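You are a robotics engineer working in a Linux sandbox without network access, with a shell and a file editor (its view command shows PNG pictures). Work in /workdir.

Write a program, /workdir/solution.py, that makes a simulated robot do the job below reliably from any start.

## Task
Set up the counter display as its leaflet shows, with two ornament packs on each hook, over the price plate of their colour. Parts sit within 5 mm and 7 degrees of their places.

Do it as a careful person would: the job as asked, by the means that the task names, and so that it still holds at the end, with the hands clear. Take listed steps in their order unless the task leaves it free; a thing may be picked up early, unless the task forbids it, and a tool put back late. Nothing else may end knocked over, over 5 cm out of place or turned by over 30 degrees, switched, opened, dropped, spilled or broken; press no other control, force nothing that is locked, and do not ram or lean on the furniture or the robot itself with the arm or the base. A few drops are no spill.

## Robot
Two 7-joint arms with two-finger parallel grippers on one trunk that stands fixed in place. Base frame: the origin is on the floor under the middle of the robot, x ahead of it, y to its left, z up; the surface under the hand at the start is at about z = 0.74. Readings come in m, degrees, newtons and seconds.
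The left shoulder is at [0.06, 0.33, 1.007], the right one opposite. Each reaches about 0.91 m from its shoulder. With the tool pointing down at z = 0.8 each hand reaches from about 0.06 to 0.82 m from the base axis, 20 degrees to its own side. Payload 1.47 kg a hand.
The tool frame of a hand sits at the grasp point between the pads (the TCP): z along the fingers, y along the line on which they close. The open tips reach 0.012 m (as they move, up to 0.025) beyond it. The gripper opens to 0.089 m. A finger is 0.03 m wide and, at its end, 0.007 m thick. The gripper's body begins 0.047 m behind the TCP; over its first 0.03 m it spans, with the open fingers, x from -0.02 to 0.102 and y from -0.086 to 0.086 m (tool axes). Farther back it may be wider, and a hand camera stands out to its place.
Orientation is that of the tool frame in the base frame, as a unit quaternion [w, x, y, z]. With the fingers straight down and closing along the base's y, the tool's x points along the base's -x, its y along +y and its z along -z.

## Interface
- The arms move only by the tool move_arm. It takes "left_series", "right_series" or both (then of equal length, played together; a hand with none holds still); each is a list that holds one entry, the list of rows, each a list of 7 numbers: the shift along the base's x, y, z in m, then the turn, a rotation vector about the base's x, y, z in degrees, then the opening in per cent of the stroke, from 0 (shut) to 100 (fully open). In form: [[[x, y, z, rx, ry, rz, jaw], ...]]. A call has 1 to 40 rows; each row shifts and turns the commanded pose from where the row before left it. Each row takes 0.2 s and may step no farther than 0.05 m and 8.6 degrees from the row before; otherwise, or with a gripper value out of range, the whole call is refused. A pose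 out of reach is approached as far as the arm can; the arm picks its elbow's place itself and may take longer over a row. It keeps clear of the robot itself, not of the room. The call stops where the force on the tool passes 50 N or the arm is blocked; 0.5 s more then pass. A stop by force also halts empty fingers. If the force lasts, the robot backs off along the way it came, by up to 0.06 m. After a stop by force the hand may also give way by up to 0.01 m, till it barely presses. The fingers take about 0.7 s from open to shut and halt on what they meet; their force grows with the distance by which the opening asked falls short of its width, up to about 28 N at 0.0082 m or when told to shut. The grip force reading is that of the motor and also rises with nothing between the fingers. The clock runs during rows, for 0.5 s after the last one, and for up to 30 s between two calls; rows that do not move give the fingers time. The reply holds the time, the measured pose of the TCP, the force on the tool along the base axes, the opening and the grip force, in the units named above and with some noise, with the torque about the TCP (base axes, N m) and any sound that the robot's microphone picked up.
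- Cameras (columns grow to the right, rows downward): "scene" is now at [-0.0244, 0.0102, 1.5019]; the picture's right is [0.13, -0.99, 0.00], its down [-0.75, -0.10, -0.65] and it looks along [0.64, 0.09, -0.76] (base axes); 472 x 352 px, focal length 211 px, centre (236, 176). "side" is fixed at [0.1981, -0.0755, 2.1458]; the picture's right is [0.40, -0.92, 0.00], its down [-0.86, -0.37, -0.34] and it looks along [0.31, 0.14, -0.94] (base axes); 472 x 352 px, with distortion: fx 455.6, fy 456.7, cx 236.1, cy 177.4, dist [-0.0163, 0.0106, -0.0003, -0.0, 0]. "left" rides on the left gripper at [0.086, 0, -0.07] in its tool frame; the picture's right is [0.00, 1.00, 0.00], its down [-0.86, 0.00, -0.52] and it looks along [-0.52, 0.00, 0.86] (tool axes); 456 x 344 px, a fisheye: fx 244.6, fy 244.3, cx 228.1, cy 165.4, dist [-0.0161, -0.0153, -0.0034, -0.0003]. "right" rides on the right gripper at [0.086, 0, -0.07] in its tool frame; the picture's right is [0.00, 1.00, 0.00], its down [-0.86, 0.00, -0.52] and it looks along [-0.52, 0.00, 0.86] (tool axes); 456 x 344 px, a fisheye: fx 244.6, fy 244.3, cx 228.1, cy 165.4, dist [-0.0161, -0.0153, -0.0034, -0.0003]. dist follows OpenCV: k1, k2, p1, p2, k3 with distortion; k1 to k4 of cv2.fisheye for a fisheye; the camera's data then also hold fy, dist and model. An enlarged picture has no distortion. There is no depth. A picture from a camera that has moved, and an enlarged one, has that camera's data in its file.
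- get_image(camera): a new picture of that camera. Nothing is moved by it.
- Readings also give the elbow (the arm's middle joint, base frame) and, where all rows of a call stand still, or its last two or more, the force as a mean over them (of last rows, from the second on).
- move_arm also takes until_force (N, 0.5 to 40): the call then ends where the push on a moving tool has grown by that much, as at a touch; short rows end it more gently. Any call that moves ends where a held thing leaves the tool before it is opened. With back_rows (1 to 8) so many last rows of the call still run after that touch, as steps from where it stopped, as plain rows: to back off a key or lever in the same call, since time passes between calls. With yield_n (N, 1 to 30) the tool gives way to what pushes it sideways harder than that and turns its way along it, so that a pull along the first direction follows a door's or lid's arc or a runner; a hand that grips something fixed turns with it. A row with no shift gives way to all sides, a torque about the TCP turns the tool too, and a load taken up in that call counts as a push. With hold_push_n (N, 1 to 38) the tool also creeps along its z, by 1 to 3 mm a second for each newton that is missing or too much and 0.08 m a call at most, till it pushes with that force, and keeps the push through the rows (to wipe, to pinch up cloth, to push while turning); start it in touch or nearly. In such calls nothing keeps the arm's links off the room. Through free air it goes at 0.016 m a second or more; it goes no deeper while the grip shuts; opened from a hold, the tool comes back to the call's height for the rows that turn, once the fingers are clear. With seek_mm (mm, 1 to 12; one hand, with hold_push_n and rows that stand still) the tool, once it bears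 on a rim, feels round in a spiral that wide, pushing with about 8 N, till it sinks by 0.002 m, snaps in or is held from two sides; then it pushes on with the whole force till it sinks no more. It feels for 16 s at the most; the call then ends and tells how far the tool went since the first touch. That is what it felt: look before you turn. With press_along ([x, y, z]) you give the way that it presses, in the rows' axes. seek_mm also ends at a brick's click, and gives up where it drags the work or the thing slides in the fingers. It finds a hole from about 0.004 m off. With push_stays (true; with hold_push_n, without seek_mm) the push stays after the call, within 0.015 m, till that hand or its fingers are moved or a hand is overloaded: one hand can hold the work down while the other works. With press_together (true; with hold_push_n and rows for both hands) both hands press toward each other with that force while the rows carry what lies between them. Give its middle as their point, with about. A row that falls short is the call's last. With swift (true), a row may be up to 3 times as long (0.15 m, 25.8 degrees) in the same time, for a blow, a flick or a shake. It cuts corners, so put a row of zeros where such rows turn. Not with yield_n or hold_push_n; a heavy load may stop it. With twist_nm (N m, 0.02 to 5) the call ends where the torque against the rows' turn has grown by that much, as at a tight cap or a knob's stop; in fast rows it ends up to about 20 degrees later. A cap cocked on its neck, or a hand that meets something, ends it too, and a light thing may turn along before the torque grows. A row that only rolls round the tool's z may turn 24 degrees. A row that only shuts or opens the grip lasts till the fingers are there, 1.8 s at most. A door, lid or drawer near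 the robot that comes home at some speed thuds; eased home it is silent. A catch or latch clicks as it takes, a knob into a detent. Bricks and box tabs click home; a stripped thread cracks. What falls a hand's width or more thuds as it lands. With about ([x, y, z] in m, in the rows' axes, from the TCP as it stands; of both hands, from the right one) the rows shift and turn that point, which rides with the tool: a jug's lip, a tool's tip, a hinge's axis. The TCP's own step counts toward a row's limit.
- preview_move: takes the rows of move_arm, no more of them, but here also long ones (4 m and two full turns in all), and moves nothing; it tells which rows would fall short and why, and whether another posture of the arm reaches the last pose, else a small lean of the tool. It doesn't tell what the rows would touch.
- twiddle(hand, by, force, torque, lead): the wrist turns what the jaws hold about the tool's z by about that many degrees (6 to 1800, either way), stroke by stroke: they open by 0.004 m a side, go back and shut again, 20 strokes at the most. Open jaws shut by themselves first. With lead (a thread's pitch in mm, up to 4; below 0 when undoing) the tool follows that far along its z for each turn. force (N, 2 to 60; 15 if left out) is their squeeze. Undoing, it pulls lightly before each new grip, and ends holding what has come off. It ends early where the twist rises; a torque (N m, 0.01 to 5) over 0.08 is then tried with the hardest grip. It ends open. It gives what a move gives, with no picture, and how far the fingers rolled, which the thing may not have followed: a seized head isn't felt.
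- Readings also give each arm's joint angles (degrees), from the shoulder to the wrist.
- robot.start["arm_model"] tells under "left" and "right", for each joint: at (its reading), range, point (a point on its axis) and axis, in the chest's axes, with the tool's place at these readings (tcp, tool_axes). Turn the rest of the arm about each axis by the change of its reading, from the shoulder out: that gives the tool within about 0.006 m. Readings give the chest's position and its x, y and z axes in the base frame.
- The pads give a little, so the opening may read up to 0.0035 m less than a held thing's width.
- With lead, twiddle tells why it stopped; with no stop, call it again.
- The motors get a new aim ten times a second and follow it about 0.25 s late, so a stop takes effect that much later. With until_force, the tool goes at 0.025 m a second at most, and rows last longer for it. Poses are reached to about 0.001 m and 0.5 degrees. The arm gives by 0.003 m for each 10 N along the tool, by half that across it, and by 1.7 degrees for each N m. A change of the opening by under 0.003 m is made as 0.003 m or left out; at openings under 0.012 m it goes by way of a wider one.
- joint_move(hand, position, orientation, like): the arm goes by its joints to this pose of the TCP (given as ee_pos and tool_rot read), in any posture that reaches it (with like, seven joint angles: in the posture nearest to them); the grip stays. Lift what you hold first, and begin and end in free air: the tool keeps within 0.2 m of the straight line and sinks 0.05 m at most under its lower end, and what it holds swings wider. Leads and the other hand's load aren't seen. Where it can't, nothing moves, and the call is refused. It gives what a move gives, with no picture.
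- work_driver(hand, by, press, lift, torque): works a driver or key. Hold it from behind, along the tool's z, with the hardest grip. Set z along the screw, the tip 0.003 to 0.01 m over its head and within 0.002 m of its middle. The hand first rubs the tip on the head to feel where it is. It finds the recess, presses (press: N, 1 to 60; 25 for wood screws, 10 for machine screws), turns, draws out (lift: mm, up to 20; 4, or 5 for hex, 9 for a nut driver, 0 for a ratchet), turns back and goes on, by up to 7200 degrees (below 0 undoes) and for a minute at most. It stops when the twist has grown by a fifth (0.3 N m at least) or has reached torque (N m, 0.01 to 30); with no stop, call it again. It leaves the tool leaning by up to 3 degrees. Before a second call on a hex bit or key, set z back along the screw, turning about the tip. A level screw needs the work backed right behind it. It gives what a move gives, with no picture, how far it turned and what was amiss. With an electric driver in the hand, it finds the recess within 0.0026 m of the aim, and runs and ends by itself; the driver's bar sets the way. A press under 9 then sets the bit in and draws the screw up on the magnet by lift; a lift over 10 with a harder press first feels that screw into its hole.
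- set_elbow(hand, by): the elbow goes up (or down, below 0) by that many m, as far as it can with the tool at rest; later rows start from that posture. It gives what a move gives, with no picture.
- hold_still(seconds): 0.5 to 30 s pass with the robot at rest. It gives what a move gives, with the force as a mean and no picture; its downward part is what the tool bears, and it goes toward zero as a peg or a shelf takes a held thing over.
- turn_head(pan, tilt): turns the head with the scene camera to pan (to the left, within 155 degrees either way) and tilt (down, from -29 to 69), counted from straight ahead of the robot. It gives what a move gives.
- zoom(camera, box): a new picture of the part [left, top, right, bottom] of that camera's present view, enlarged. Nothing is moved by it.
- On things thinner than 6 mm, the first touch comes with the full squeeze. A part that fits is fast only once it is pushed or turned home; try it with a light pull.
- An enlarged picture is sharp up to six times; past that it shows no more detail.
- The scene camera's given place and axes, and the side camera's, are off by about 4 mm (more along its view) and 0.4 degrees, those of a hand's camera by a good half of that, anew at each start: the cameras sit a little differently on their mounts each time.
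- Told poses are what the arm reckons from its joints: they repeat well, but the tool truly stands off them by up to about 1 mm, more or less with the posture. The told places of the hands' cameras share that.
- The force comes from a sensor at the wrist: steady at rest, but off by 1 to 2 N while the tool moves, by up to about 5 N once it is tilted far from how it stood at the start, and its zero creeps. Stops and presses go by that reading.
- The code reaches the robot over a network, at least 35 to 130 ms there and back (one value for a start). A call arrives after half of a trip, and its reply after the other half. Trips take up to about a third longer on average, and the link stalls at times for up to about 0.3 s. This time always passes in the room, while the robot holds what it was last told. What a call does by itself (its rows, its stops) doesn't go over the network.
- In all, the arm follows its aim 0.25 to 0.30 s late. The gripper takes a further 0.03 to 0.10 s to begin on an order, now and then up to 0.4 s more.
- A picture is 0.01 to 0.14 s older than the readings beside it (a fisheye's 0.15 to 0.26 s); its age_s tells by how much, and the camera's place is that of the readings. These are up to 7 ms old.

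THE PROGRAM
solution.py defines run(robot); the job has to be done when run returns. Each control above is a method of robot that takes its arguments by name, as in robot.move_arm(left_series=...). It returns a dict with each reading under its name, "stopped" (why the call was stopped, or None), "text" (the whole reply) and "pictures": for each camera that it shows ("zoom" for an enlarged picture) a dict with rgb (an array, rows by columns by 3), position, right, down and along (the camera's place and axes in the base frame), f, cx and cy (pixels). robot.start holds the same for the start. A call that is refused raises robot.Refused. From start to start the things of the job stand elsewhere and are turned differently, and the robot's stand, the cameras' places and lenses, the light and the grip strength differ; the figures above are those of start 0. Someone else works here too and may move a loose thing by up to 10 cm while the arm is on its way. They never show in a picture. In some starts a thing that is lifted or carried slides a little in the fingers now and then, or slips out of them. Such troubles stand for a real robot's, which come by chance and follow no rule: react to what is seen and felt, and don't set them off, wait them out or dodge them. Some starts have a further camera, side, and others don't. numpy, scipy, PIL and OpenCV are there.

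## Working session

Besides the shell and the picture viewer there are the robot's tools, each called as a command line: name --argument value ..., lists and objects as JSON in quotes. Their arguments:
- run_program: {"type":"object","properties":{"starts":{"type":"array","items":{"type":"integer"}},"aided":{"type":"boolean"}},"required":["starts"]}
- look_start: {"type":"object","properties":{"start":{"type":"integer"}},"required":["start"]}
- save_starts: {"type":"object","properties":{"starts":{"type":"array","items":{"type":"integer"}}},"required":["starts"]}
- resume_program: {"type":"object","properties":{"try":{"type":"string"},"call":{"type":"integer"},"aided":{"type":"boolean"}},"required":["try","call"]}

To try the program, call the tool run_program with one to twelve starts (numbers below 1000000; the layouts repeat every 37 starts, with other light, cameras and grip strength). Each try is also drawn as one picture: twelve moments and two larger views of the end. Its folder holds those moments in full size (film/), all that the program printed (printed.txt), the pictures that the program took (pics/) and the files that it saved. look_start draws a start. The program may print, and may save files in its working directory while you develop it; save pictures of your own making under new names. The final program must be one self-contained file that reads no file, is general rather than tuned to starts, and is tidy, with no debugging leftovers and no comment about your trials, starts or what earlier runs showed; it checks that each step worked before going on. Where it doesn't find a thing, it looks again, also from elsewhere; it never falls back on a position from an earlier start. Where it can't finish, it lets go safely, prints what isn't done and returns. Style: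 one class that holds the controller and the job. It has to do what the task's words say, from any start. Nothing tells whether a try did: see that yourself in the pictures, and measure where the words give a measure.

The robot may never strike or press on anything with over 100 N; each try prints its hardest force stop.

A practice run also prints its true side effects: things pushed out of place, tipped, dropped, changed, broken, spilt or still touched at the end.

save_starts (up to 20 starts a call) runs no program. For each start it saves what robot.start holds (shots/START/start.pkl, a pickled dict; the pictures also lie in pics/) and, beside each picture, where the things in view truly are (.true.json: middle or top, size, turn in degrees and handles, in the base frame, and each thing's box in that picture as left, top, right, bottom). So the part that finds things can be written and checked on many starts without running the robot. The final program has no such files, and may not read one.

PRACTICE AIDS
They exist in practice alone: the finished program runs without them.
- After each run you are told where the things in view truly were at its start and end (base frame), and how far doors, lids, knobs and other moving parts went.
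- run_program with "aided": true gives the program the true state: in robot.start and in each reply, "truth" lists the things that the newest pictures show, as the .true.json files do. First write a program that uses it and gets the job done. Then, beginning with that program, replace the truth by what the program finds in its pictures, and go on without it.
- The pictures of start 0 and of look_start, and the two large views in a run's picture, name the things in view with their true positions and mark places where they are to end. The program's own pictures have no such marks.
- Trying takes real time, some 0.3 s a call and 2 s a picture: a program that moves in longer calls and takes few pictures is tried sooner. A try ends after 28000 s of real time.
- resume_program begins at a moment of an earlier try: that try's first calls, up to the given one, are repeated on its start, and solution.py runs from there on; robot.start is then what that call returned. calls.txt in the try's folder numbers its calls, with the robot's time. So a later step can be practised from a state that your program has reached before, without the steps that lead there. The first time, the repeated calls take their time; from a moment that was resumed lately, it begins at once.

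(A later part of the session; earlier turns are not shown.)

```bash
cd /workdir/dev; cat p1.py
```

```text
"""Sets up the counter display as its leaflet shows.

Lengths are in millimetres and angles in degrees, except in the calls to the
robot. Poses are 4 x 4 matrices in the base frame. A part's own frame has its
origin in the middle of its foot, x along its width, y to its back and z up.
"""
from collections import Counter
from itertools import product
from types import SimpleNamespace

import cv2
import numpy as np
from scipy.sparse.csgraph import dijkstra
from scipy.spatial.transform import Rotation


# ------------------------------------------------------------------ geometry

def shift(x=0.0, y=0.0, z=0.0):
    pose = np.zeros(np.broadcast(x, y, z).shape + (4, 4)) + np.eye(4)
    pose[..., 0, 3], pose[..., 1, 3], pose[..., 2, 3] = x, y, z
    return pose


def turn(axis, degrees):
    i, j = {"x": (1, 2), "y": (2, 0), "z": (0, 1)}[axis]
    angle = np.radians(degrees)
    pose = np.zeros(np.shape(angle) + (4, 4)) + np.eye(4)
    pose[..., i, i] = pose[..., j, j] = np.cos(angle)
    pose[..., j, i], pose[..., i, j] = np.sin(angle), -np.sin(angle)
    return pose


def twist(six):
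    """The pose of a shift followed by a rotation vector."""
    pose = shift(*six[:3])
    pose[:3, :3] = Rotation.from_rotvec(six[3:], degrees=True).as_matrix()
    return pose


def difference(start, end):
    """The shift and the rotation vector, in base axes, from one pose to another."""
    rotation = Rotation.from_matrix(end[:3, :3] @ start[:3, :3].T)
    return np.r_[end[:3, 3] - start[:3, 3], rotation.as_rotvec(degrees=True)]


def apply(pose, points):
    return np.asarray(points, float) @ pose[:3, :3].T + pose[:3, 3]


def dot(a, b):
    return (a * b).sum(-1)


def norm(vectors):
    return np.sqrt(dot(vectors, vectors))


def unit(vectors):
    return vectors / (norm(vectors)[..., None] + 1e-12)


def grid(*axes):
    return np.stack(np.meshgrid(*axes, indexing="ij"), -1).reshape(-1, len(axes)).astype(float)


def around(limit, step):
    return np.arange(-int(limit / step), int(limit / step) + 1) * step


inverse = np.linalg.inv
CUBE, UP = grid(*[(0, 1)] * 3) > 0, np.array([0.0, 0, 1])


# -------------------------------------------------------------------- shapes

def block(x, y, z):
    """A box as its low and high corner; a single number is a width about zero."""
    return np.sort([(-a / 2, a / 2) if np.isscalar(a) else a for a in (x, y, z)], axis=1).T


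def tube(x, y, outer, inner, z):
    walls = [block(outer, (s * inner / 2, s * outer / 2), z) for s in (-1, 1)]
    walls += [block((s * inner / 2, s * outer / 2), inner, z) for s in (-1, 1)]
    return [wall + (x, y, 0) for wall in walls]


def comb(length, gap, y, z):
    """What is left of a strip that has a gap at each of the display's three columns."""
    ends = [-length / 2] + [x + s * gap / 2 for x in COLUMNS.values() for s in (-1, 1)] + [length / 2]
    return [block(ends[i:i + 2], y, z) for i in range(0, 8, 2)]


def corners(boxes):
    boxes = np.asarray(boxes)
    return np.where(CUBE, boxes[:, 1:], boxes[:, :1]).reshape(-1, 3)


def inside(boxes, points):
    return ((points[:, None] > boxes[:, 0]) & (points[:, None] < boxes[:, 1])).all(2).any(1)


def skin(boxes, step):
    """Points on the faces of boxes."""
    faces = []
    for low, high in boxes:
        ticks = [np.linspace(a, b, int((b - a) / step) + 2) for a, b in zip(low, high)]
        faces += [grid(*[t[[0, -1]] if k == axis else t for k, t in enumerate(ticks)]) for axis in range(3)]
    return np.unique(np.vstack(faces), axis=0)


def thin(points, cell):
    """One of the points from each cube of a size."""
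    return points[np.unique(np.floor(points / cell) @ (1, 4096, 4096 ** 2), return_index=True)[1]]


def gaps(boxes, points, moves, limit):
    """The least distance, up to a limit, between points and boxes, for each of some shifts of the boxes."""
    least = np.full(len(moves), float(limit))
    low, high = boxes[:, 0] + moves.min(0) - limit, boxes[:, 1] + moves.max(0) + limit
    points = points[((points > low.min(0)) & (points < high.max(0))).all(1)]
    for box, near in zip(boxes, ((points > low[:, None]) & (points < high[:, None])).all(2)):
        if near.any():
            local = points[near] - moves[:, None]
            least = np.minimum(least, norm(np.maximum(box[0] - local, local - box[1]).clip(0)).min(1))
    return least


def shape(boxes, rod=(), hole=None, step=1.5):
    """A solid with samples of its edges (place, direction, radius, weight) and of its surface."""
    boxes, edges = np.array(boxes, float), []
    for (low, high), axis in product(boxes, range(3)):
        count = max(1, int((high - low)[axis] / step))
        ticks = list(zip(low, high))
        ticks[axis] = low[axis] + (np.arange(count) + 0.5) / count * (high - low)[axis]
        points, axes = grid(*ticks), np.roll(np.eye(3), -axis, 0)
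        filled = sum(inside(boxes, points + 0.05 * (a * axes[1] + b * axes[2])).astype(int)
                     for a, b in product((-1, 1), repeat=2))
        edges += [np.r_[point, axes[0], 0] for point in points[filled == 1]]
    for a, b in zip(np.array(rod), np.array(rod)[1:]):
        points = np.linspace(a, b, int(norm(b - a) / step))
        edges += [np.r_[point, unit(b - a), s * ROD_RADIUS] for point in points for s in (-1, 1)]
    if hole:
        height, radius, depth = hole
        edges += [[radius * np.cos(a), y, height + radius * np.sin(a), -np.sin(a), 0, np.cos(a), 0]
                  for a in np.radians(np.arange(0, 360, 12)) for y in (-depth, depth)]
    edges = np.array(edges)
    heading = abs(edges[:, 3:6]).argmax(1)
    weights = np.bincount(heading)[heading] ** -0.5  # the few short edges tell as much as the long ones
    order = np.argsort(np.random.default_rng(0).exponential(size=len(edges)) / weights)
    edges = np.c_[edges, weights / weights.mean()][order]
    faces = skin(boxes, 4 * step)
    bulk = np.array([*boxes, *(np.sort([a, b], 0) + [[-ROD_RADIUS], [ROD_RADIUS]] for a, b in zip(rod, rod[1:]))])
    return SimpleNamespace(boxes=boxes, bulk=bulk, edges=edges, faces=faces,
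                           cloud=thin(np.vstack([edges[:, :3], faces]), 3),
                           middle=(faces.min(0) + faces.max(0)) / 2, radius=norm(np.ptp(edges[:, :3], axis=0)) / 2)


TABLE = 740.0
COLUMNS = {"blue": -75.0, "red": 0.0, "green": 75.0}  # as the leaflet shows them, seen from the front
SOCKET, RAIL = (127.5, 40.0), -55.0
FLOOR, SOCKET_TOP, RAIL_TOP = 12.0, 46.0, 19.0
SLOT_FLOOR, NOTCH_FLOOR, CLIP_CEILING = 130.5, 18.0, 16.6
ROD, ROD_RADIUS = [(0, -6.2, 1.5), (0, -66, 1.5), (0, -73, 7.5)], 1.6
HOLE, HOLE_RADIUS = 64.0, 6.6
DEPTHS = {"upright": 34.0, "bar": 19.5, "hook": 20.6, "plate": 7.0}  # how deep each part goes into its seat
ENTERED = {"upright": 30.0, "bar": 14.0, "hook": 13.0, "plate": 4.5}  # so near to home, it is past the mouth
# How widely to feel for the mouth: along the part's x and y, and about its z.
FUMBLE = {"upright": (0.5, 0.5, 0.5), "bar": (0.5, 0.4, 0.15), "hook": (1.0, 0.5, 0.7), "plate": (0.6, 0.5, 0.3)}
PACK_DEPTHS = (29.0, 51.0)
PLACES = ([("upright", side) for side in (-1, 1)] + [("bar", 0)]
          + [(kind, colour) for kind in ("hook", "plate") for colour in COLUMNS]
          + [("pack", (colour, row)) for row in (0, 1) for colour in COLUMNS])
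# Where each part meets what bears it, and how far round that to look.
JOINS = {"upright": ([(0, 0, 0)], 22), "bar": ([(-128, 0, 0), (128, 0, 0)], 22), "hook": ([(0, 0, 0)], 24),
         "plate": ([(0, 0, 0)], 28), "pack": ([(0, 0, HOLE)], 70)}
# The height about which each part rocks in its place, and how far it may shift and turn there.
PLAY = {"base": (0, (1, 1, 0.1, 0.02, 0.02, 0.2)), "upright": (17, (0.5, 0.5, 0.2, 0.8, 0.8, 1.5)),
        "bar": (10, (0.8, 1.5, 0.2, 1.5, 0.05, 0.5)), "hook": (CLIP_CEILING, (2, 1.5, 0.8, 4, 2, 3)),
        "plate": (0, (1, 1, 0.5, 5, 1, 1.5)), "pack": (HOLE + HOLE_RADIUS, (2, 3, 2, 4, 4, 8))}
MOUNT_PLAY = ((2, 2, 2.5, 0.25, 0.25, 0.25), (4, 4, 6, 0.4, 0.4, 0.4))  # of a hand's camera, and of the head's
RACK_FLOOR, REST_FLOOR = 5.0, 4.0
LEAFLET_LEAN, LEAFLET_DEPTH = 30.0, 172.0

SHAPES = {
    "base": shape([block(290, 130, (0, FLOOR))]
                  + tube(-SOCKET[0], SOCKET[1], 29, 20.6, (FLOOR, SOCKET_TOP))
                  + tube(SOCKET[0], SOCKET[1], 29, 20.6, (FLOOR, SOCKET_TOP))
                  + [block(220, (RAIL + s * 2.4, RAIL + s * 6), (FLOOR, RAIL_TOP)) for s in (-1, 1)]
                  + comb(220, 47.1, (RAIL - 2.4, RAIL + 2.4), (FLOOR, RAIL_TOP)), step=2),
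    "upright": shape([block(20, 20, (0, SLOT_FLOOR)), block((-10, -5), 6.5, (SLOT_FLOOR, 150))]
                     + [block(20, (s * 3.25, s * 10), (SLOT_FLOOR, 150)) for s in (-1, 1)]),
    "bar": shape([block(265, 6, (0, NOTCH_FLOOR))] + comb(263, 19.2, 6, (NOTCH_FLOOR, 22))),
    "hook": shape([block(16, 12.5, (CLIP_CEILING, 30))]
                  + [block(16, (s * 3.35, s * 6.25), (0, CLIP_CEILING)) for s in (-1, 1)], rod=ROD, step=1),
    "plate": shape([block(46, 4, (0, 30))], step=1),
    "pack": shape([block(44, 18, (0, 50)), block(32, 1.7, (50, 76))], hole=(HOLE, HOLE_RADIUS, 0.86)),
    "rack": shape([block(120, (-140, 25), (0, 13.3))]
                  + tube(-35, 0, 34, 23.2, (13.3, 25)) + tube(35, 0, 34, 23.2, (13.3, 25)), step=2),
    "rest": shape([block(180, 40, (0, REST_FLOOR))]
                  + [block((a * 70, a * 90), (b * 4.3, b * 20), (REST_FLOOR, 11))
                     for a, b in product((-1, 1), repeat=2)], step=2),
    "leaflet": shape([block(420, (0, 1), (0, 297))], step=3),
}
REVERSIBLE = ("bar", "plate", "pack", "rest")
FALLEN = {"upright": [turn("x", 90)], "bar": [turn("x", 90)], "plate": [turn("x", 90)],
          "pack": [turn("x", 90), turn("y", 90)], "hook": [turn("y", 90), turn("y", -90)]}
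INVENTORY = ([("base", "white", 1), ("rack", "wood", 1), ("rest", "wood", 1)]
             + [("pack", colour, 2) for colour in COLUMNS] + [("upright", "pale", 2)]
             + [("plate", colour, 1) for colour in COLUMNS] + [("hook", "dark", 3), ("bar", None, 1)])
CREDIBLE = 0.55  # the share of a thing's outline that has to show
AREA, CELL = np.array([(150, 1050), (-620, 680)]), 5


# --------------------------------------------------------------------- robot

SIDES, OTHER = {"left": 1, "right": -1}, {"left": "right", "right": "left"}
UPPER_ARM, FOREARM, WRIST = np.array([[52.5, 0, 293], [-77.5, 0, 342.5], [-76, 0, 246.8]])
PARKED = np.array([-53.0, -20, 2, 118, 1, 82, -111])
JOINT_WEIGHTS = (1, 1, 1, 1, 0.6, 0.6, 0.3)
STROKE = 88.8
# Ways to hold each part: the axis on which the fingers close, the width there, where the pads go, and a cost.
GRIPS = {
    "upright": [(axis, 20, (0, 0, z), cost) for axis in (0, 1) for z, cost in ((125, 0), (95, 0.5))],
    "bar": [(axis, width, (x, 0, 11), abs(x) / 40) for axis, width in ((1, 6), (2, 22)) for x in (0, -37, 37, -95, 95)],
    "hook": [(1, 12.5, (0, 0, 20), 0), (0, 16, (0, 0, 26), 0)],
    "plate": [(0, 46, (0, 0, 20), 0), (1, 4, (0, 0, 20), 0), (1, 4, (-12, 0, 20), 0.3), (1, 4, (12, 0, 20), 0.3)],
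    "pack": [(0, 44, (0, 0, 38), 0), (1, 18, (0, 0, 32), 1)],
}
PAD_SHIFTS = grid((0, -5, 5, -10, 10), [0], (0, -3, -6, -9, -12, -16))
STANDOFF, LIFT, HOVER, FREE = 70.0, 30.0, 7.0, 36.0
PICK_SLACK, PLACE_SLACK = 7.0, 4.0
TRIES = 12  # steps that may be spent on one place of the display


def tip_depth(opening):
    """How far the fingertips reach beyond the tool's centre."""
    return np.sqrt(55 ** 2 - (opening / 2 - 9) ** 2) - 29.9


def hand_boxes(opening):
    half, tip = opening / 2, tip_depth(opening)
    finger = [(32, (half, half + 7.5), (tip - 10, tip)),
              (32, (half, half + 14), (tip - 38, tip - 10)),
              (30, (half, half + 19), (tip - 50, tip - 38)),
              (30, (0, half + 27), (tip - 75, tip - 50)),
              (24, (0, 57 + 0.36 * opening), (-80, tip - 62))]
    boxes = [block(x, (s * y[0], s * y[1]), z) for x, y, z in finger for s in (-1, 1)]
    body = [block(40, 104, (-70, -45)), block(56, 104, (-90, -70)), block(76, 104, (-150, -90)),
            block((-60, -30), 32, (-119, -81)), block(90, 90, (-200, -150))]
    camera = [block((74, 108), 28, (-98, -61)), block((30, 85), 14, (-125, -85))]
    return np.array(boxes + body + camera)


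LINK_BOXES = [np.array([block((-65, 115), 180, (-50, 355))]),
              np.array([block((-125, 55), 160, (-55, 130)), block((-125, -30), 150, (130, 390))]),
              np.array([block((-122, 45), 140, (-48, 60))])]
TRUNK = np.array([block((-300, 140), 480, (0, 1000)), block((-300, 70), 200, (1000, 1650))])


def edges_of(*things):
    """The places and directions of the edge samples of some things, the most telling first."""
    rows = [np.c_[apply(thing.pose, thing.shape.edges[:, :3]), thing.shape.edges[:, 3:6] @ thing.pose[:3, :3].T,
                  np.linspace(0, 1, len(thing.shape.edges))] for thing in things]
    rows = np.vstack(rows)
    return rows[rows[:, 6].argsort(), :6]


def extent_of(*things):
    return np.vstack([apply(thing.pose, corners(thing.shape.bulk)) for thing in things])


class Setback(Exception):
    """A step did not work; the job can go on after another look."""


class DisplayBuilder:
    def __init__(self, robot):
        self.robot, self.reading = robot, robot.start
        self.things, self.clutter = [], np.zeros((0, 3))
        self.shoulders = {hand: 1000 * (np.array(robot.start["arm_model"][hand]["point"][1])
                                        + robot.start["chest position"]) for hand in SIDES}
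        self.mounts = {camera: np.eye(4) for camera in ("scene", *SIDES)}
        self.lenses = {camera: self.picture(camera, robot.start["pictures"][camera]) for camera in self.mounts}
        self.eyes = {hand: inverse(self.tool(hand)) @ self.lenses[hand].pose for hand in SIDES}
        self.limits = np.array(robot.start["arm_model"]["left"]["range"]).T
        self.aims = {hand: self.tool(hand) for hand in SIDES}
        self.jaws = {hand: self.opening(hand) for hand in SIDES}
        self.loads = {hand: None for hand in SIDES}
        self.grip_tables = {kind: self.grip_table(kind) for kind in GRIPS}
        self.chance = np.random.default_rng(0)

    # -------------------------------------------------------------- readings

    def tool(self, hand):
        pose = shift(*1000 * np.array(self.reading[hand + "_ee_pos"]))
        pose[:3, :3] = Rotation.from_quat(np.roll(self.reading[hand + "_tool_rot"], -1)).as_matrix()
        return pose

    def joints(self, hand):
        return np.array(self.reading[hand + "_joint angles"], float)

    def opening(self, hand):
        return 1000 * self.reading[hand + "_opening"]

    def links(self, hand, joints):
        """The frames of the upper arm, the forearm, the wrist and the tool."""
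        q, side = np.moveaxis(joints, -1, 0), SIDES[hand]
        upper = shift(*self.shoulders[hand]) @ turn("z", -side * q[0]) @ turn("y", q[1]) @ turn("z", -side * q[2])
        fore = upper @ shift(*UPPER_ARM) @ turn("y", q[3])
        wrist = fore @ shift(*FOREARM) @ turn("z", -side * q[4]) @ turn("y", q[5])
        return upper, fore, wrist, wrist @ shift(*WRIST) @ turn("z", 180 - side * q[6])

    def arm_solids(self, hand):
        """An arm as (pose, boxes) pairs."""
        frames = (*self.links(hand, self.joints(hand))[:3], self.tool(hand))
        return list(zip(frames, LINK_BOXES + [hand_boxes(self.opening(hand))]))

    def all(self, kind, colour=None):
        return [thing for thing in self.things if thing.kind == kind and colour in (None, thing.colour)]
```

```bash
cd /workdir/dev; cat p2.py
```

```text
    # -------------------------------------------------------------- pictures

    def picture(self, camera, data):
        pose = shift(*1000 * np.array(data["position"]))
        pose[:3, :3] = Rotation.from_matrix(np.c_[data["right"], data["down"], data["along"]]).as_matrix()
        arms = [(frame, boxes[:-3] if hand == camera else boxes) for hand in SIDES
                for frame, boxes in self.arm_solids(hand)[3 if hand == camera else 0:]]
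        return SimpleNamespace(camera=camera, pose=pose, f=data["f"], centre=np.array([data["cx"], data["cy"]]),
                               size=np.array(data["rgb"].shape[1::-1]), maps={}, arms=arms,
                               fisheye=data["dist"] if data.get("model") == "fisheye" else None,
                               image=cv2.GaussianBlur(data["rgb"].astype(np.float32), (0, 0), 0.7))

    def viewpoint(self, picture):
        return picture.pose @ self.mounts[picture.camera]

    def lens(self, camera, tool=None):
        """A camera's plain view from where it is, or would be with the tool at a pose."""
        if camera in SIDES:
            self.lenses[camera].pose = (self.tool(camera) if tool is None else tool) @ self.eyes[camera]
        return self.lenses[camera]

    def project(self, picture, points):
        local = apply(inverse(self.viewpoint(picture)), points)
        if picture.fisheye is None:
            return picture.centre + picture.f * local[..., :2] / np.maximum(local[..., 2:], 1)
        angle = np.arctan2(norm(local[..., :2]), local[..., 2]).clip(0, 1.2)
        angle = angle * np.polyval([*picture.fisheye[::-1], 1], angle ** 2)
        return picture.centre + picture.f * angle[..., None] * unit(local[..., :2])

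    @staticmethod
    def in_frame(picture, pixels, border=4):
        return ((pixels > border) & (pixels < picture.size - border)).all(-1)

    def sample(self, picture, layer, points):
        """The values of a picture-sized array at the places where points show."""
        pixels = self.project(picture, points).clip(0, picture.size - 1).astype(int)
        return layer[pixels[..., 1], pixels[..., 0]]

    def photograph(self, camera, points, margin=0.0):
        """An enlarged picture of some points with a margin round them; None if they are out of view."""
        lens = self.lens(camera)
        pixels = self.project(lens, points)
        pad = margin * lens.f / norm(points - lens.pose[:3, 3]).min()
        low, high = (pixels.min(0) - pad).clip(0, lens.size), (pixels.max(0) + pad).clip(0, lens.size)
        if (high - low).min() < 8:
            return None
        half = np.minimum(np.maximum(high - low, lens.size / 6) if camera == "scene"
                          else max(*(high - low), lens.size[0] / 6), lens.size) / 2
        middle = ((low + high) / 2).clip(half, lens.size - half)
        box = np.r_[middle - half, middle + half].tolist()
        return self.picture(camera, self.robot.zoom(camera=camera, box=box)["pictures"]["zoom"])

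    def mosaic(self, camera, low, high, tiles):
        """A wide, sharp picture put together from enlarged ones, between two slopes of the line of sight."""
        view = self.viewpoint(self.lens(camera))

        def tile(low, high):
            return self.photograph(camera, apply(view, 500 * grid(*np.linspace(low, high, 3).T, [1])))

        def spread(picture):
            scale = whole.f / picture.f
            warp = np.c_[scale * np.eye(2), whole.centre - 0.5 - scale * (picture.centre - 0.5)]
            return cv2.warpAffine(picture.image, warp, tuple(map(int, whole.size)), flags=cv2.INTER_CUBIC,
                                  borderMode=cv2.BORDER_REPLICATE)

        coarse = tile(low, high)
        whole, cell = SimpleNamespace(**vars(coarse)), (high - low) / tiles
        whole.f = 450 / cell[0]
        width, height = np.rint(cell * whole.f).astype(int)
        whole.centre, whole.size = -low * whole.f, np.multiply((width, height), tiles)
        whole.image = spread(coarse)
        for column, row in product(*map(range, tiles)):
            area = np.s_[row * height:(row + 1) * height, column * width:(column + 1) * width]
            part = spread(tile(low + cell * (column, row), low + cell * (column + 1, row + 1)))[area]
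            exposure = cv2.GaussianBlur(whole.image[area], (0, 0), 30) / (cv2.GaussianBlur(part, (0, 0), 30) + 0.1)
            whole.image[area] = (part * exposure).clip(0, 255)
        return whole

    def panorama(self):
        """The whole work top, as the scene camera shows it."""
        self.note(self.robot.turn_head(pan=3, tilt=48))
        lens = self.lenses["scene"] = self.picture("scene", self.robot.get_image(camera="scene")["pictures"]["scene"])
        rim = [(x, s * y, z) for x, y, z in ((190, 440, TABLE), (450, 590, TABLE), (950, 590, 1020)) for s in (-1, 1)]
        slopes = (self.project(lens, rim).clip(0, lens.size) - lens.centre) / lens.f
        return self.mosaic("scene", slopes.min(0), slopes.max(0), (3, 3))

    def colours(self, picture):
        """Brightness, redness and blueness as logarithms, against the grey of the work top."""
        if "colours" not in picture.maps:
            logs = np.log(cv2.GaussianBlur(picture.image, (0, 0), 0.8).clip(0) + 4)
            layers = np.dstack([logs[..., 1], logs[..., 0] - logs[..., 1], logs[..., 2] - logs[..., 1]])
            top = grid(np.arange(430, 760, 6), np.arange(-330, 480, 6), [TABLE])
            top = top[self.in_frame(picture, self.project(picture, top))]
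            values = self.sample(picture, layers, top) if len(top) > 3000 else layers[::6, ::6].reshape(-1, 3)
            grey = values[norm(values[:, 1:]) < 0.25]
            picture.maps["colours"] = layers - np.median(grey if len(grey) else values, axis=0)
        return np.moveaxis(picture.maps["colours"], 2, 0)

    def tint(self, picture, name):
        """Where a picture has a colour."""
        light, red, blue = self.colours(picture)
        neutral = np.hypot(red, blue) < 0.16
        return {"red": (red > 0.4) & (blue > -0.3),
                "green": (red < -0.17) & (blue < -0.06),
                "blue": (blue - red > 0.2) & (blue > 0.03),
                "wood": (red > 0.08) & (red < 0.5) & (blue < -0.28),
                "dark": neutral & (light < -0.36),
                "pale": neutral & (light > -0.25),
                "white": neutral & (light > 0.12),
                None: neutral}[name]

    # ------------------------------------------------------- matching shapes

    @staticmethod
    def hidden(points, eyes, solids):
        """Which points cannot be seen from an eye, or each from its own, past some solids."""
        result = np.zeros(len(points), bool)
        for pose, boxes in solids:
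            view = inverse(pose)
            local = apply(view, points)
            rays = apply(view, eyes) - local
            rays[abs(rays) < 1e-9] = 1e-9
            todo = np.flatnonzero(~result)
            for group in (np.array([[boxes[:, 0].min(0), boxes[:, 1].max(0)]]), boxes):
                cuts = (group + [[0.03], [-0.03]] - local[todo, None, None]) / rays[todo, None, None]
                enter, leave = cuts.min(2).max(2), cuts.max(2).min(2)
                todo = todo[((leave > np.maximum(enter, 1e-3)) & (enter < 1)).any(1)]
            result[todo] = True
        return result

    def screens(self, picture, but=()):
        """The solids that may stand before something in a picture."""
        solids = [(thing.pose, thing.shape.boxes) for thing in self.things if not any(thing is x for x in but)]
        return solids + picture.arms

    def outline(self, picture, form, pose, screens, count=None):
        """The visible edge samples of a shape: their places, pixels, normals in the picture, and weights."""
        eye, edges = self.viewpoint(picture)[:3, 3], form.edges[:count]
        points, directions = apply(pose, edges[:, :3]), edges[:, 3:6] @ pose[:3, :3].T
        points += edges[:, 6:7] * unit(np.cross(directions, points - eye))
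        pixels = self.project(picture, points)
        seen = np.flatnonzero(self.in_frame(picture, pixels))
        seen = seen[~self.hidden(points[seen], eye, [(pose, form.boxes), *screens])]
        along = unit(self.project(picture, points[seen] + directions[seen]) - pixels[seen])
        return points[seen], pixels[seen], along[:, ::-1] * (-1, 1), edges[seen, 7]

    @staticmethod
    def edge_maps(picture, scale):
        """How well each pixel of the scaled picture suits an edge, for eight directions of its normal."""
        if scale not in picture.maps:
            image = cv2.resize(picture.image, None, fx=scale, fy=scale, interpolation=cv2.INTER_AREA)
            image = 25 * np.sqrt(image.clip(0) + 10)
            dx, dy = cv2.Sobel(image, -1, 1, 0) / 8, cv2.Sobel(image, -1, 0, 1) / 8
            even, odd = (dx * dx - dy * dy).mean(2), (2 * dx * dy).mean(2)
            power = np.hypot(even, odd) + 1e-6
            strength = power / (power + max(25 * np.median(power), 6))
            maps = []
            for angle in np.arange(8) * np.pi / 4:
                layer = strength * ((even * np.cos(angle) + odd * np.sin(angle)) / power).clip(0) ** 2
                layer = cv2.GaussianBlur(cv2.dilate(layer.astype(np.float32), np.ones((3, 3))), (0, 0), 0.8)
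                maps.append(np.pad(layer - 0.7 * cv2.blur(layer, (21, 21)), 1))
            picture.maps[scale] = np.array(maps)
        return picture.maps[scale]

    def sweep(self, pictures, form, turns, spots, step, screens):
        """How well the edges of a shape match, for each orientation at each of some nearby spots."""
        middle = spots.mean(0)
        total, count = np.zeros((len(turns), len(spots))), np.full((len(turns), 1), 8.0)
        for picture, solids in zip(pictures, screens):
            view = inverse(self.viewpoint(picture))
            distance = norm(apply(view, middle + turns[0, :3, 3]))
            scale = 2 ** min(0, round(2 * np.log2(3.5 * distance / (step * picture.f))) / 2)
            maps, offsets = self.edge_maps(picture, scale), ((spots - middle) @ view[:3, :3].T).astype(np.float32)
            for k, orientation in enumerate(turns):
                points, _, normals, _ = self.outline(picture, form, shift(*middle) @ orientation, solids, 260)
                channels = np.rint(np.arctan2(normals[:, 1], normals[:, 0]) * 8 / np.pi).astype(int) % 8
                local = apply(view, points).astype(np.float32)
                zoom = scale * picture.f / (local[:, 2] + offsets[:, 2:])
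                u, v = (((local[:, i] + offsets[:, i, None]) * zoom + scale * picture.centre[i] + 1)
                        .clip(0, maps.shape[2 - i] - 1).astype(int) for i in (0, 1))
                total[k] += maps[channels, v, u].sum(1)
                count[k] += len(points)
        return total / count

    def best_shift(self, picture, pixels, normals, weights, reach):
        """The shift in a picture, within a reach in pixels, that lays a whole outline best on edges."""
        scale = 2 ** min(0, round(2 * np.log2(12 / reach)) / 2)
        maps, shifts = self.edge_maps(picture, scale), grid(*[around(reach * scale + 1, 1)] * 2)
        channels = np.rint(np.arctan2(normals[:, 1], normals[:, 0]) * 8 / np.pi).astype(int) % 8
        u, v = ((pixels * scale + 1 + shifts[:, None]).clip(0, np.array(maps.shape[:0:-1]) - 1).astype(int)).T
        scores = weights @ maps[channels[:, None], v, u] * (1 - 0.1 * (norm(shifts) / reach / scale) ** 2)
        lead = (scores - scores.max()) / weights.sum()
        near = (norm(shifts - shifts[scores.argmax()]) < 2.5) * np.exp(40 * lead)
        return near @ shifts / near.sum() / scale

    @staticmethod
    def nearest_edges(picture, pixels, normals, reach):
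        """The offset, along each normal, and the strength of the best edge within reach."""
        if "noise" not in picture.maps:
            picture.maps["noise"] = np.median(norm(picture.image[:, 2:] - picture.image[:, :-2]))
        steps = np.arange(-np.ceil(reach) - 1.5, np.ceil(reach) + 1.6, 0.5)
        lines = pixels[:, None] - 0.5 + steps[:, None] * normals[:, None]
        profile = sum(cv2.remap(picture.image, (lines + k * normals[:, None, ::-1] * (-1, 1)).astype(np.float32),
                                None, cv2.INTER_LINEAR, borderMode=cv2.BORDER_REPLICATE) for k in (-1.5, 0, 1.5)) / 3
        slope = norm(profile[:, 3:] - profile[:, :-3])
        before, here, after = slope[:, :-2], slope[:, 1:-1], slope[:, 2:]
        offsets = steps[2:-3] + 0.25
        merit = ((here >= before) & (here > after)) * np.sqrt(here) * np.exp(-1.2 * (offsets / reach) ** 2)
        best = np.arange(len(pixels)), merit.argmax(1)
        bend = np.minimum(before[best] - 2 * here[best] + after[best], -1e-6)
        offset = offsets[best[1]] + (0.25 * (before[best] - after[best]) / bend).clip(-0.5, 0.5)
        return offset, (merit[best] > 0) * here[best] / (picture.maps["noise"] + 1)

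    def fit(self, pictures, members, reach, mounts=(), play=0.7):
        """Pull things onto the edges in some pictures; returns the share of each outline that is found.

        A member is a thing, a frame, and how far it may shift along and turn about that frame's axes.
        """
        things, starts = [member[0] for member in members], [member[0].pose for member in members]
        told = [picture.pose for picture in pictures]
        wobble = (play, play, play, 0.1, 0.1, 0.1)
        stands = [len(members) + [np.allclose(pose, other) for other in told].index(True) for pose in told]
        spreads = 1e-3 + np.array([member[2] for member in members] + [wobble] * len(pictures)
                                  + [MOUNT_PLAY[camera == "scene"] for camera in mounts])
        state = np.zeros_like(spreads)
        for k, camera in enumerate(mounts):
            state[k - len(mounts)] = difference(np.eye(4), self.mounts[camera])

        def effect(frame, points, gradients):
            levers = np.radians(np.cross(points - frame[:3, 3], gradients))
            return np.c_[gradients @ frame[:3, :3], levers @ frame[:3, :3]]

        for stage, window in enumerate((reach, reach / 2, min(reach / 3, 1.5), 0.8, 0.6, 0.5)):
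            rows, errors, weights, found = [], [], [], np.zeros((len(members), 2))
            for (j, picture), (i, (thing, frame, _)) in product(zip(stands, pictures), enumerate(members)):
                camera = self.viewpoint(picture)
                screens = self.screens(picture, [thing])
                points, pixels, normals, worth = self.outline(picture, thing.shape, thing.pose, screens)
                if len(points) < 5:
                    continue
                local = apply(inverse(camera), points)
                size = np.median(local[:, 2]) / picture.f
                pixel_reach = max(2.0, window / size)
                if stage < 2:
                    offset = normals @ self.best_shift(picture, pixels, normals, worth, pixel_reach)
                    strength = np.full(len(points), 2.0)
< truncated lines 247-251 >
                row[:, j] = -effect(picture.pose, points, gradients)
                if picture.camera in mounts:
                    row[:, mounts.index(picture.camera) - len(mounts)] = row[:, j]
                noise = np.hypot(0.3, 0.7 * size)
                rows.append(row.reshape(len(points), -1) / noise)
                errors.append(offset * local[:, 2] / picture.f / noise)
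                tolerance = np.full(len(points), max(0.5, window / noise / 2))
                weights.append(np.c_[(strength / 3 - 0.3).clip(0, 1) * worth, tolerance])
                found[i] += worth[(strength > 1.8) & (abs(offset) < max(1.0, 0.45 / size))].sum(), worth.sum()
            if not rows:
                break
            rows, errors, (trust, width) = np.vstack(rows), np.concatenate(errors), np.vstack(weights).T
            prior, change = spreads.ravel() ** -2, np.zeros(state.size)
            for _ in range(6):
                weight = trust / (1 + ((errors - rows @ change) / width) ** 2)
                change = np.linalg.solve(rows.T @ (weight[:, None] * rows) + np.diag(prior),
                                         rows.T @ (weight * errors) - prior * state.ravel())
            state += change.reshape(state.shape)
            for (thing, frame, _), start, six in zip(members, starts, state):
                thing.pose = frame @ twist(six) @ inverse(frame) @ start
            for picture, pose, six in zip(pictures, told, state[stands]):
                picture.pose = pose @ twist(six)
            for camera, six in zip(mounts, state[len(members) + len(pictures):]):
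                self.mounts[camera] = twist(six)
        for picture, pose in zip(pictures, told):
            picture.fitted = picture.pose
            picture.pose = pose
        for thing, (good, visible) in zip(things, found):
            thing.seen = visible / len(thing.shape.edges)
        return found[:, 0] / (found[:, 1] + 10)

    @staticmethod
    def on_top(thing, slack=5.0):
        """A thing that is free to slide and turn on what it stands on."""
        return thing, shift(*apply(thing.pose, thing.shape.middle)), (slack, slack, 0, 0, 0, slack)

    def settle(self, pictures, thing, reach, step, swing=None):
        """Slide and turn a thing on its support to where its edges match best."""
        pivot = apply(thing.pose, thing.shape.boxes[0].mean(0))
        stride = min(4.0, 57 * step / thing.shape.radius)
        turns = turn("z", around(3 * stride if swing is None else swing, stride)) @ shift(*-pivot) @ thing.pose
        spots = pivot + grid(around(reach, step), around(reach, step), [0])
        scores = self.sweep(pictures, thing.shape, turns, spots, step, [self.screens(p, [thing]) for p in pictures])
        k, m = np.unravel_index(scores.argmax(), scores.shape)
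        thing.pose = shift(*spots[m]) @ turns[k]

    def merit(self, pictures, thing, share):
        """How credible a fitted thing is, from its outline and its colour."""
        form, tinted = thing.shape, []
        points = apply(thing.pose, form.faces)
        inner = apply(thing.pose, form.faces - np.sign(form.faces - form.boxes[0].mean(0)))
        for picture in pictures:
            seen = self.in_frame(picture, self.project(picture, points))
            seen &= ~self.hidden(points, self.viewpoint(picture)[:3, 3],
                                 self.screens(picture, [thing]) + [(thing.pose, form.boxes)])
            tinted += list(self.sample(picture, self.tint(picture, thing.colour), inner[seen]))
        thing.why = (round(share, 2), round(sum(tinted) / (len(tinted) + 1), 2), round(thing.seen, 2))
        return share * min(1, sum(tinted) / (len(tinted) + 1) / 0.3) * min(1, thing.seen / 0.2)

    def showing(self, pictures, thing):
        """Those of some pictures that have a thing in their frame."""
        points = apply(thing.pose, thing.shape.edges[:60, :3])
        return [picture for picture in pictures if self.in_frame(picture, self.project(picture, points)).mean() > 0.3]

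    def recognise(self, pictures, thing, reach, swing=None):
        """Match a thing near its pose, on what it rests on; tells what share of its outline shows."""
        pictures, thing.seen = self.showing(pictures, thing), 0
        if not pictures:
            return 0.0
        self.settle(pictures, thing, reach, 2.0, swing)
        return self.fit(pictures, [self.on_top(thing)], 3)[0]

    # ---------------------------------------------------------------- survey

    def support(self, kind, spots, standing):
        """The height of what a thing would rest on at some spots."""
        heights = np.full(len(spots), TABLE)
        for thing in self.things:
            if thing.kind in ("base", "rack", "rest") and kind not in ("base", "rack", "rest", "leaflet"):
                low, high = thing.shape.boxes[0]
                x, y = apply(inverse(thing.pose), spots)[:, :2].T
                heights[(x > low[0]) & (x < high[0]) & (y > low[1]) & (y < high[1])] = TABLE + high[2]
                if standing and thing.kind == "rack" and kind == "upright":
                    heights[np.hypot(abs(x) - 35, y) < 6] = TABLE + RACK_FLOOR
                if standing and thing.kind == "rack" and kind == "plate":
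                    heights[(abs(x) < 7) & (y > low[1]) & (y < -25)] = TABLE + RACK_FLOOR
        return heights

    def matches(self, picture, kind, colour, attitude, area):
        """For each likely spot in an area: the best score and pose of a thing that rests there in some attitude."""
        form, standing = SHAPES[kind], attitude[2, 2] > 0.5
        body = apply(attitude, corners(form.boxes[:1]))
        lift = -apply(attitude, corners(form.boxes))[:, 2].min()
        radius, top = np.ptp(body, axis=0)[:2].min() / 2, body[:, 2].max() + lift
        step = float(np.clip(round(form.radius / 15), 3, 5))
        yaws = np.arange(0, 180 if kind in REVERSIBLE and standing else 360, min(10, 85 * step / form.radius))
        if kind == "leaflet":
            yaws = yaws[abs(yaws - 270) < 35]
        turns = turn("z", yaws) @ shift(*-body.mean(0)[:2], lift) @ attitude
        spots = grid(np.arange(*AREA[0], step), np.arange(*AREA[1], step), [TABLE])
        spots = spots[area(spots) & self.in_frame(picture, self.project(picture, spots))]
        spots[:, 2] = self.support(kind, spots, standing)
        tint, probes = self.tint(picture, colour), grid(around(0.6, 0.6) * radius, around(0.6, 0.6) * radius, (0.3 * top, 0.65 * top, top))
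        spots = spots[np.mean([self.sample(picture, tint, spots + probe) for probe in probes], 0) > 0.3]
        if radius < 12:
            busy = cv2.dilate(self.edge_maps(picture, 1).max(0)[1:-1, 1:-1], np.ones((7, 7))) > 0.3
            spots = spots[np.any([self.sample(picture, busy, spots + probe) for probe in probes[2::3]], 0)]
        blinds = [(other.pose, other.shape.boxes) for other in self.things if other.kind in ("base", "leaflet")]
        spots = spots[~self.hidden(spots + (0, 0, 0.6 * top), self.viewpoint(picture)[:3, 3], blinds)]
        if not len(spots):
            return []
        peaks = []
        cells = np.unique(spots[:, :2] // (norm(spots - picture.pose[:3, 3]).mean() / 6), axis=0, return_inverse=True)[1]
        for cell in range(cells.max() + 1):
            group = spots[cells.ravel() == cell]
            scores = self.sweep([picture], form, turns, group, step, [()])
            peaks += zip(scores.max(0), shift(*group.T) @ turns[scores.argmax(0)], group)
        return peaks

    def overlaps(self, picture, thing):
        """Whether a thing would take the room of another one, or is only a ghost of its like."""
        core = apply(thing.pose, grid(*np.linspace(*thing.shape.boxes[0], 7)[1:-1].T))
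        eye = self.viewpoint(picture)[:3, 3]
        others = [other for other in self.things if other is not thing]
        alike = [(other.pose, other.shape.boxes) for other in others if other.colour == thing.colour and other.kind == thing.kind]
        return (any(inside(other.shape.boxes, apply(inverse(other.pose), core)).mean() > 0.3 for other in others)
                or self.hidden(2 * core - eye, eye, alike).mean() > 0.5)

    def face_slot(self, pictures, upright):
        """Turn an upright about its length until its slot is where the pictures show it."""
        edges = upright.shape.edges
        form = SimpleNamespace(boxes=upright.shape.boxes, edges=edges[edges[:, 2] > SLOT_FLOOR - 1])
        turns, spots = upright.pose @ turn("z", np.arange(0, 360, 90)), grid(*[around(2.4, 0.8)] * 3)
        scores = sum(self.sweep([picture], form, turns, spots, 0.8, [self.screens(picture, [upright])]).max(1)
                     for picture in self.showing(pictures, upright))
        upright.pose = turns[np.argmax(scores)]

    def find(self, source, pictures, kind, colour, count, area, fallen=False):
        """Add up to so many things of a kind that one picture suggests within an area and all pictures bear out."""
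        attitudes = [turn("x", -LEAFLET_LEAN)] if kind == "leaflet" else [np.eye(4)] + FALLEN.get(kind, []) * fallen
        candidates = []
        for attitude in attitudes:
            taken = np.full((1, 3), np.inf)
            for _, pose, spot in sorted(self.matches(source, kind, colour, attitude, area), key=lambda p: -p[0])[:1500]:
                thing = SimpleNamespace(kind=kind, colour=colour, shape=SHAPES[kind], pose=pose, place=None)
                if len(taken) <= 2 + 3 * count and norm(taken - spot).min() > 11 and not self.overlaps(source, thing):
                    taken = np.vstack([taken, spot])
                    candidates.append((self.merit(pictures, thing, self.recognise(pictures, thing, 8)), thing))
        for merit, thing in sorted(candidates, key=lambda candidate: -candidate[0]):
            if count and merit > CREDIBLE and not self.overlaps(source, thing):
                if kind == "upright":
                    self.face_slot(pictures, thing)
                thing.why += ([round(float(c[0]), 2) for c in candidates],)
                self.things.append(thing)
                count -= 1

    def before_wall(self, points):
        """How far points lie before the wall that the leaflet's stand backs onto."""
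        leaflet = self.all("leaflet")[0].pose @ turn("x", LEAFLET_LEAN)
        return LEAFLET_DEPTH - (points - leaflet[:3, 3]) @ leaflet[:3, 1]

    def map_top(self, picture):
        """Find the extent of the work top and its bare parts."""
        cells = grid(np.arange(*AREA[0], CELL), np.arange(*AREA[1], CELL), [TABLE])
        light, red, blue = self.colours(picture)
        smooth = cv2.dilate(self.edge_maps(picture, 1).max(0)[1:-1, 1:-1], np.ones((3, 3))) < 0.35
        plain = smooth & (np.hypot(red, blue) < 0.05) & (light > -0.3) & (light < 0.17)
        bare = self.sample(picture, plain, cells) & (self.before_wall(cells) > 0)
        bare &= self.in_frame(picture, self.project(picture, cells))
        bare = bare.reshape(len(np.arange(*AREA[0], CELL)), -1).astype(np.uint8)
        patches = cv2.morphologyEx(bare, cv2.MORPH_OPEN, np.ones((4, 4)))
        _, labels, stats, _ = cv2.connectedComponentsWithStats(cv2.dilate(patches, np.ones((5, 21))))
        main = patches * (labels == 1 + stats[1:, cv2.CC_STAT_AREA].argmax())
        self.top = cv2.fillConvexPoly(np.zeros_like(bare), cv2.convexHull(cv2.findNonZero(main)), 1)
        self.bare = cells[(self.top & bare).ravel() > 0]

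    def over_top(self, points, margin=0):
        """Which points lie over the work top, within its edge by a margin (beyond it, if below 0)."""
        depth = cv2.distanceTransform(self.top, cv2.DIST_L2, 3) - cv2.distanceTransform(1 - self.top, cv2.DIST_L2, 3)
        i, j = np.rint((points[:, :2] - AREA[:, 0]) / CELL).clip(0, np.array(depth.shape) - 1).astype(int).T
        return depth[i, j] * CELL > margin

    def map_clutter(self, picture):
        """Take whatever else stands on the work top for an obstacle that fills its whole silhouette."""
        light, red, blue = self.colours(picture)
        cells = grid(np.arange(*AREA[0], 8), np.arange(*AREA[1], 8), [TABLE])
        cells = cells[self.over_top(cells, 8)]
        terms = lambda u, v: np.stack([u ** i * v ** j for i in range(3) for j in range(3 - i)], -1)
        shading = np.linalg.lstsq(terms(*(self.project(picture, self.bare) / picture.size).T),
                                  self.sample(picture, light, self.bare), rcond=None)[0]
        light = light - terms(*np.meshgrid(*(np.arange(n) / n for n in picture.size))) @ shading
        known = np.zeros(light.shape, np.uint8)
        for pose, boxes in self.screens(picture):
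            for box in boxes:
                outline = self.project(picture, apply(pose, corners([box + np.ptp(box, axis=0).min() / 6 * np.array([[-1], [1]])]))).clip(-5000, 5000)
                cv2.fillConvexPoly(known, cv2.convexHull(outline.astype(np.int32)), 1)
        rim = self.project(picture, np.vstack([cells, cells + (0, 0, 40)]))
        region = cv2.fillConvexPoly(np.zeros_like(known), cv2.convexHull(rim.astype(np.int32)), 1)
        strange = ((light > 0.15) | (np.hypot(red, blue) > 0.15)) & ~self.tint(picture, "green")
        strange = strange.astype(np.uint8) & region & (1 - cv2.dilate(known, np.ones((9, 9))))
        strange = cv2.morphologyEx(strange, cv2.MORPH_OPEN, np.ones((7, 7)))
        strange = cv2.morphologyEx(cv2.dilate(strange, np.ones((35, 15)), anchor=(7, 27)), cv2.MORPH_CLOSE, np.ones((21, 21)))
        blobs = cv2.findContours(strange, cv2.RETR_EXTERNAL, cv2.CHAIN_APPROX_SIMPLE)[0]
        filled = cv2.drawContours(1 - region, [blob for blob in blobs if cv2.contourArea(blob) > 1500], -1, 1, cv2.FILLED)
        self.clutter = np.zeros((0, 3))
        for height in np.arange(10, 300, 10):
            cells = cells[self.sample(picture, filled, cells + (0, 0, height)) > 0]
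            self.clutter = np.vstack([self.clutter, cells + (0, 0, height + 10)])
        self.debug = filled

    def wanted(self):
        """The kinds of things that the job needs and that are not all known, with how many are missing."""
        missing = [(kind, colour, count - len(self.all(kind, colour))) for kind, colour, count in INVENTORY]
        return [entry for entry in missing if entry[2] > 0]

    def search(self, pictures, thorough):
        """Look for all that is missing: where it is kept, or anywhere and in any attitude."""
        for kind, colour, count in INVENTORY:
            def area(spots):
                near = self.over_top(spots, -60 if thorough else 0) & (self.before_wall(spots) > 0)
                racked = self.support(kind, spots, True) == TABLE + RACK_FLOOR
                return near & racked if kind in ("upright", "plate") and not thorough else near

            for source in pictures:
                if len(self.all(kind, colour)) < count:
                    self.find(source, pictures, kind, colour, count - len(self.all(kind, colour)), area, thorough)
```

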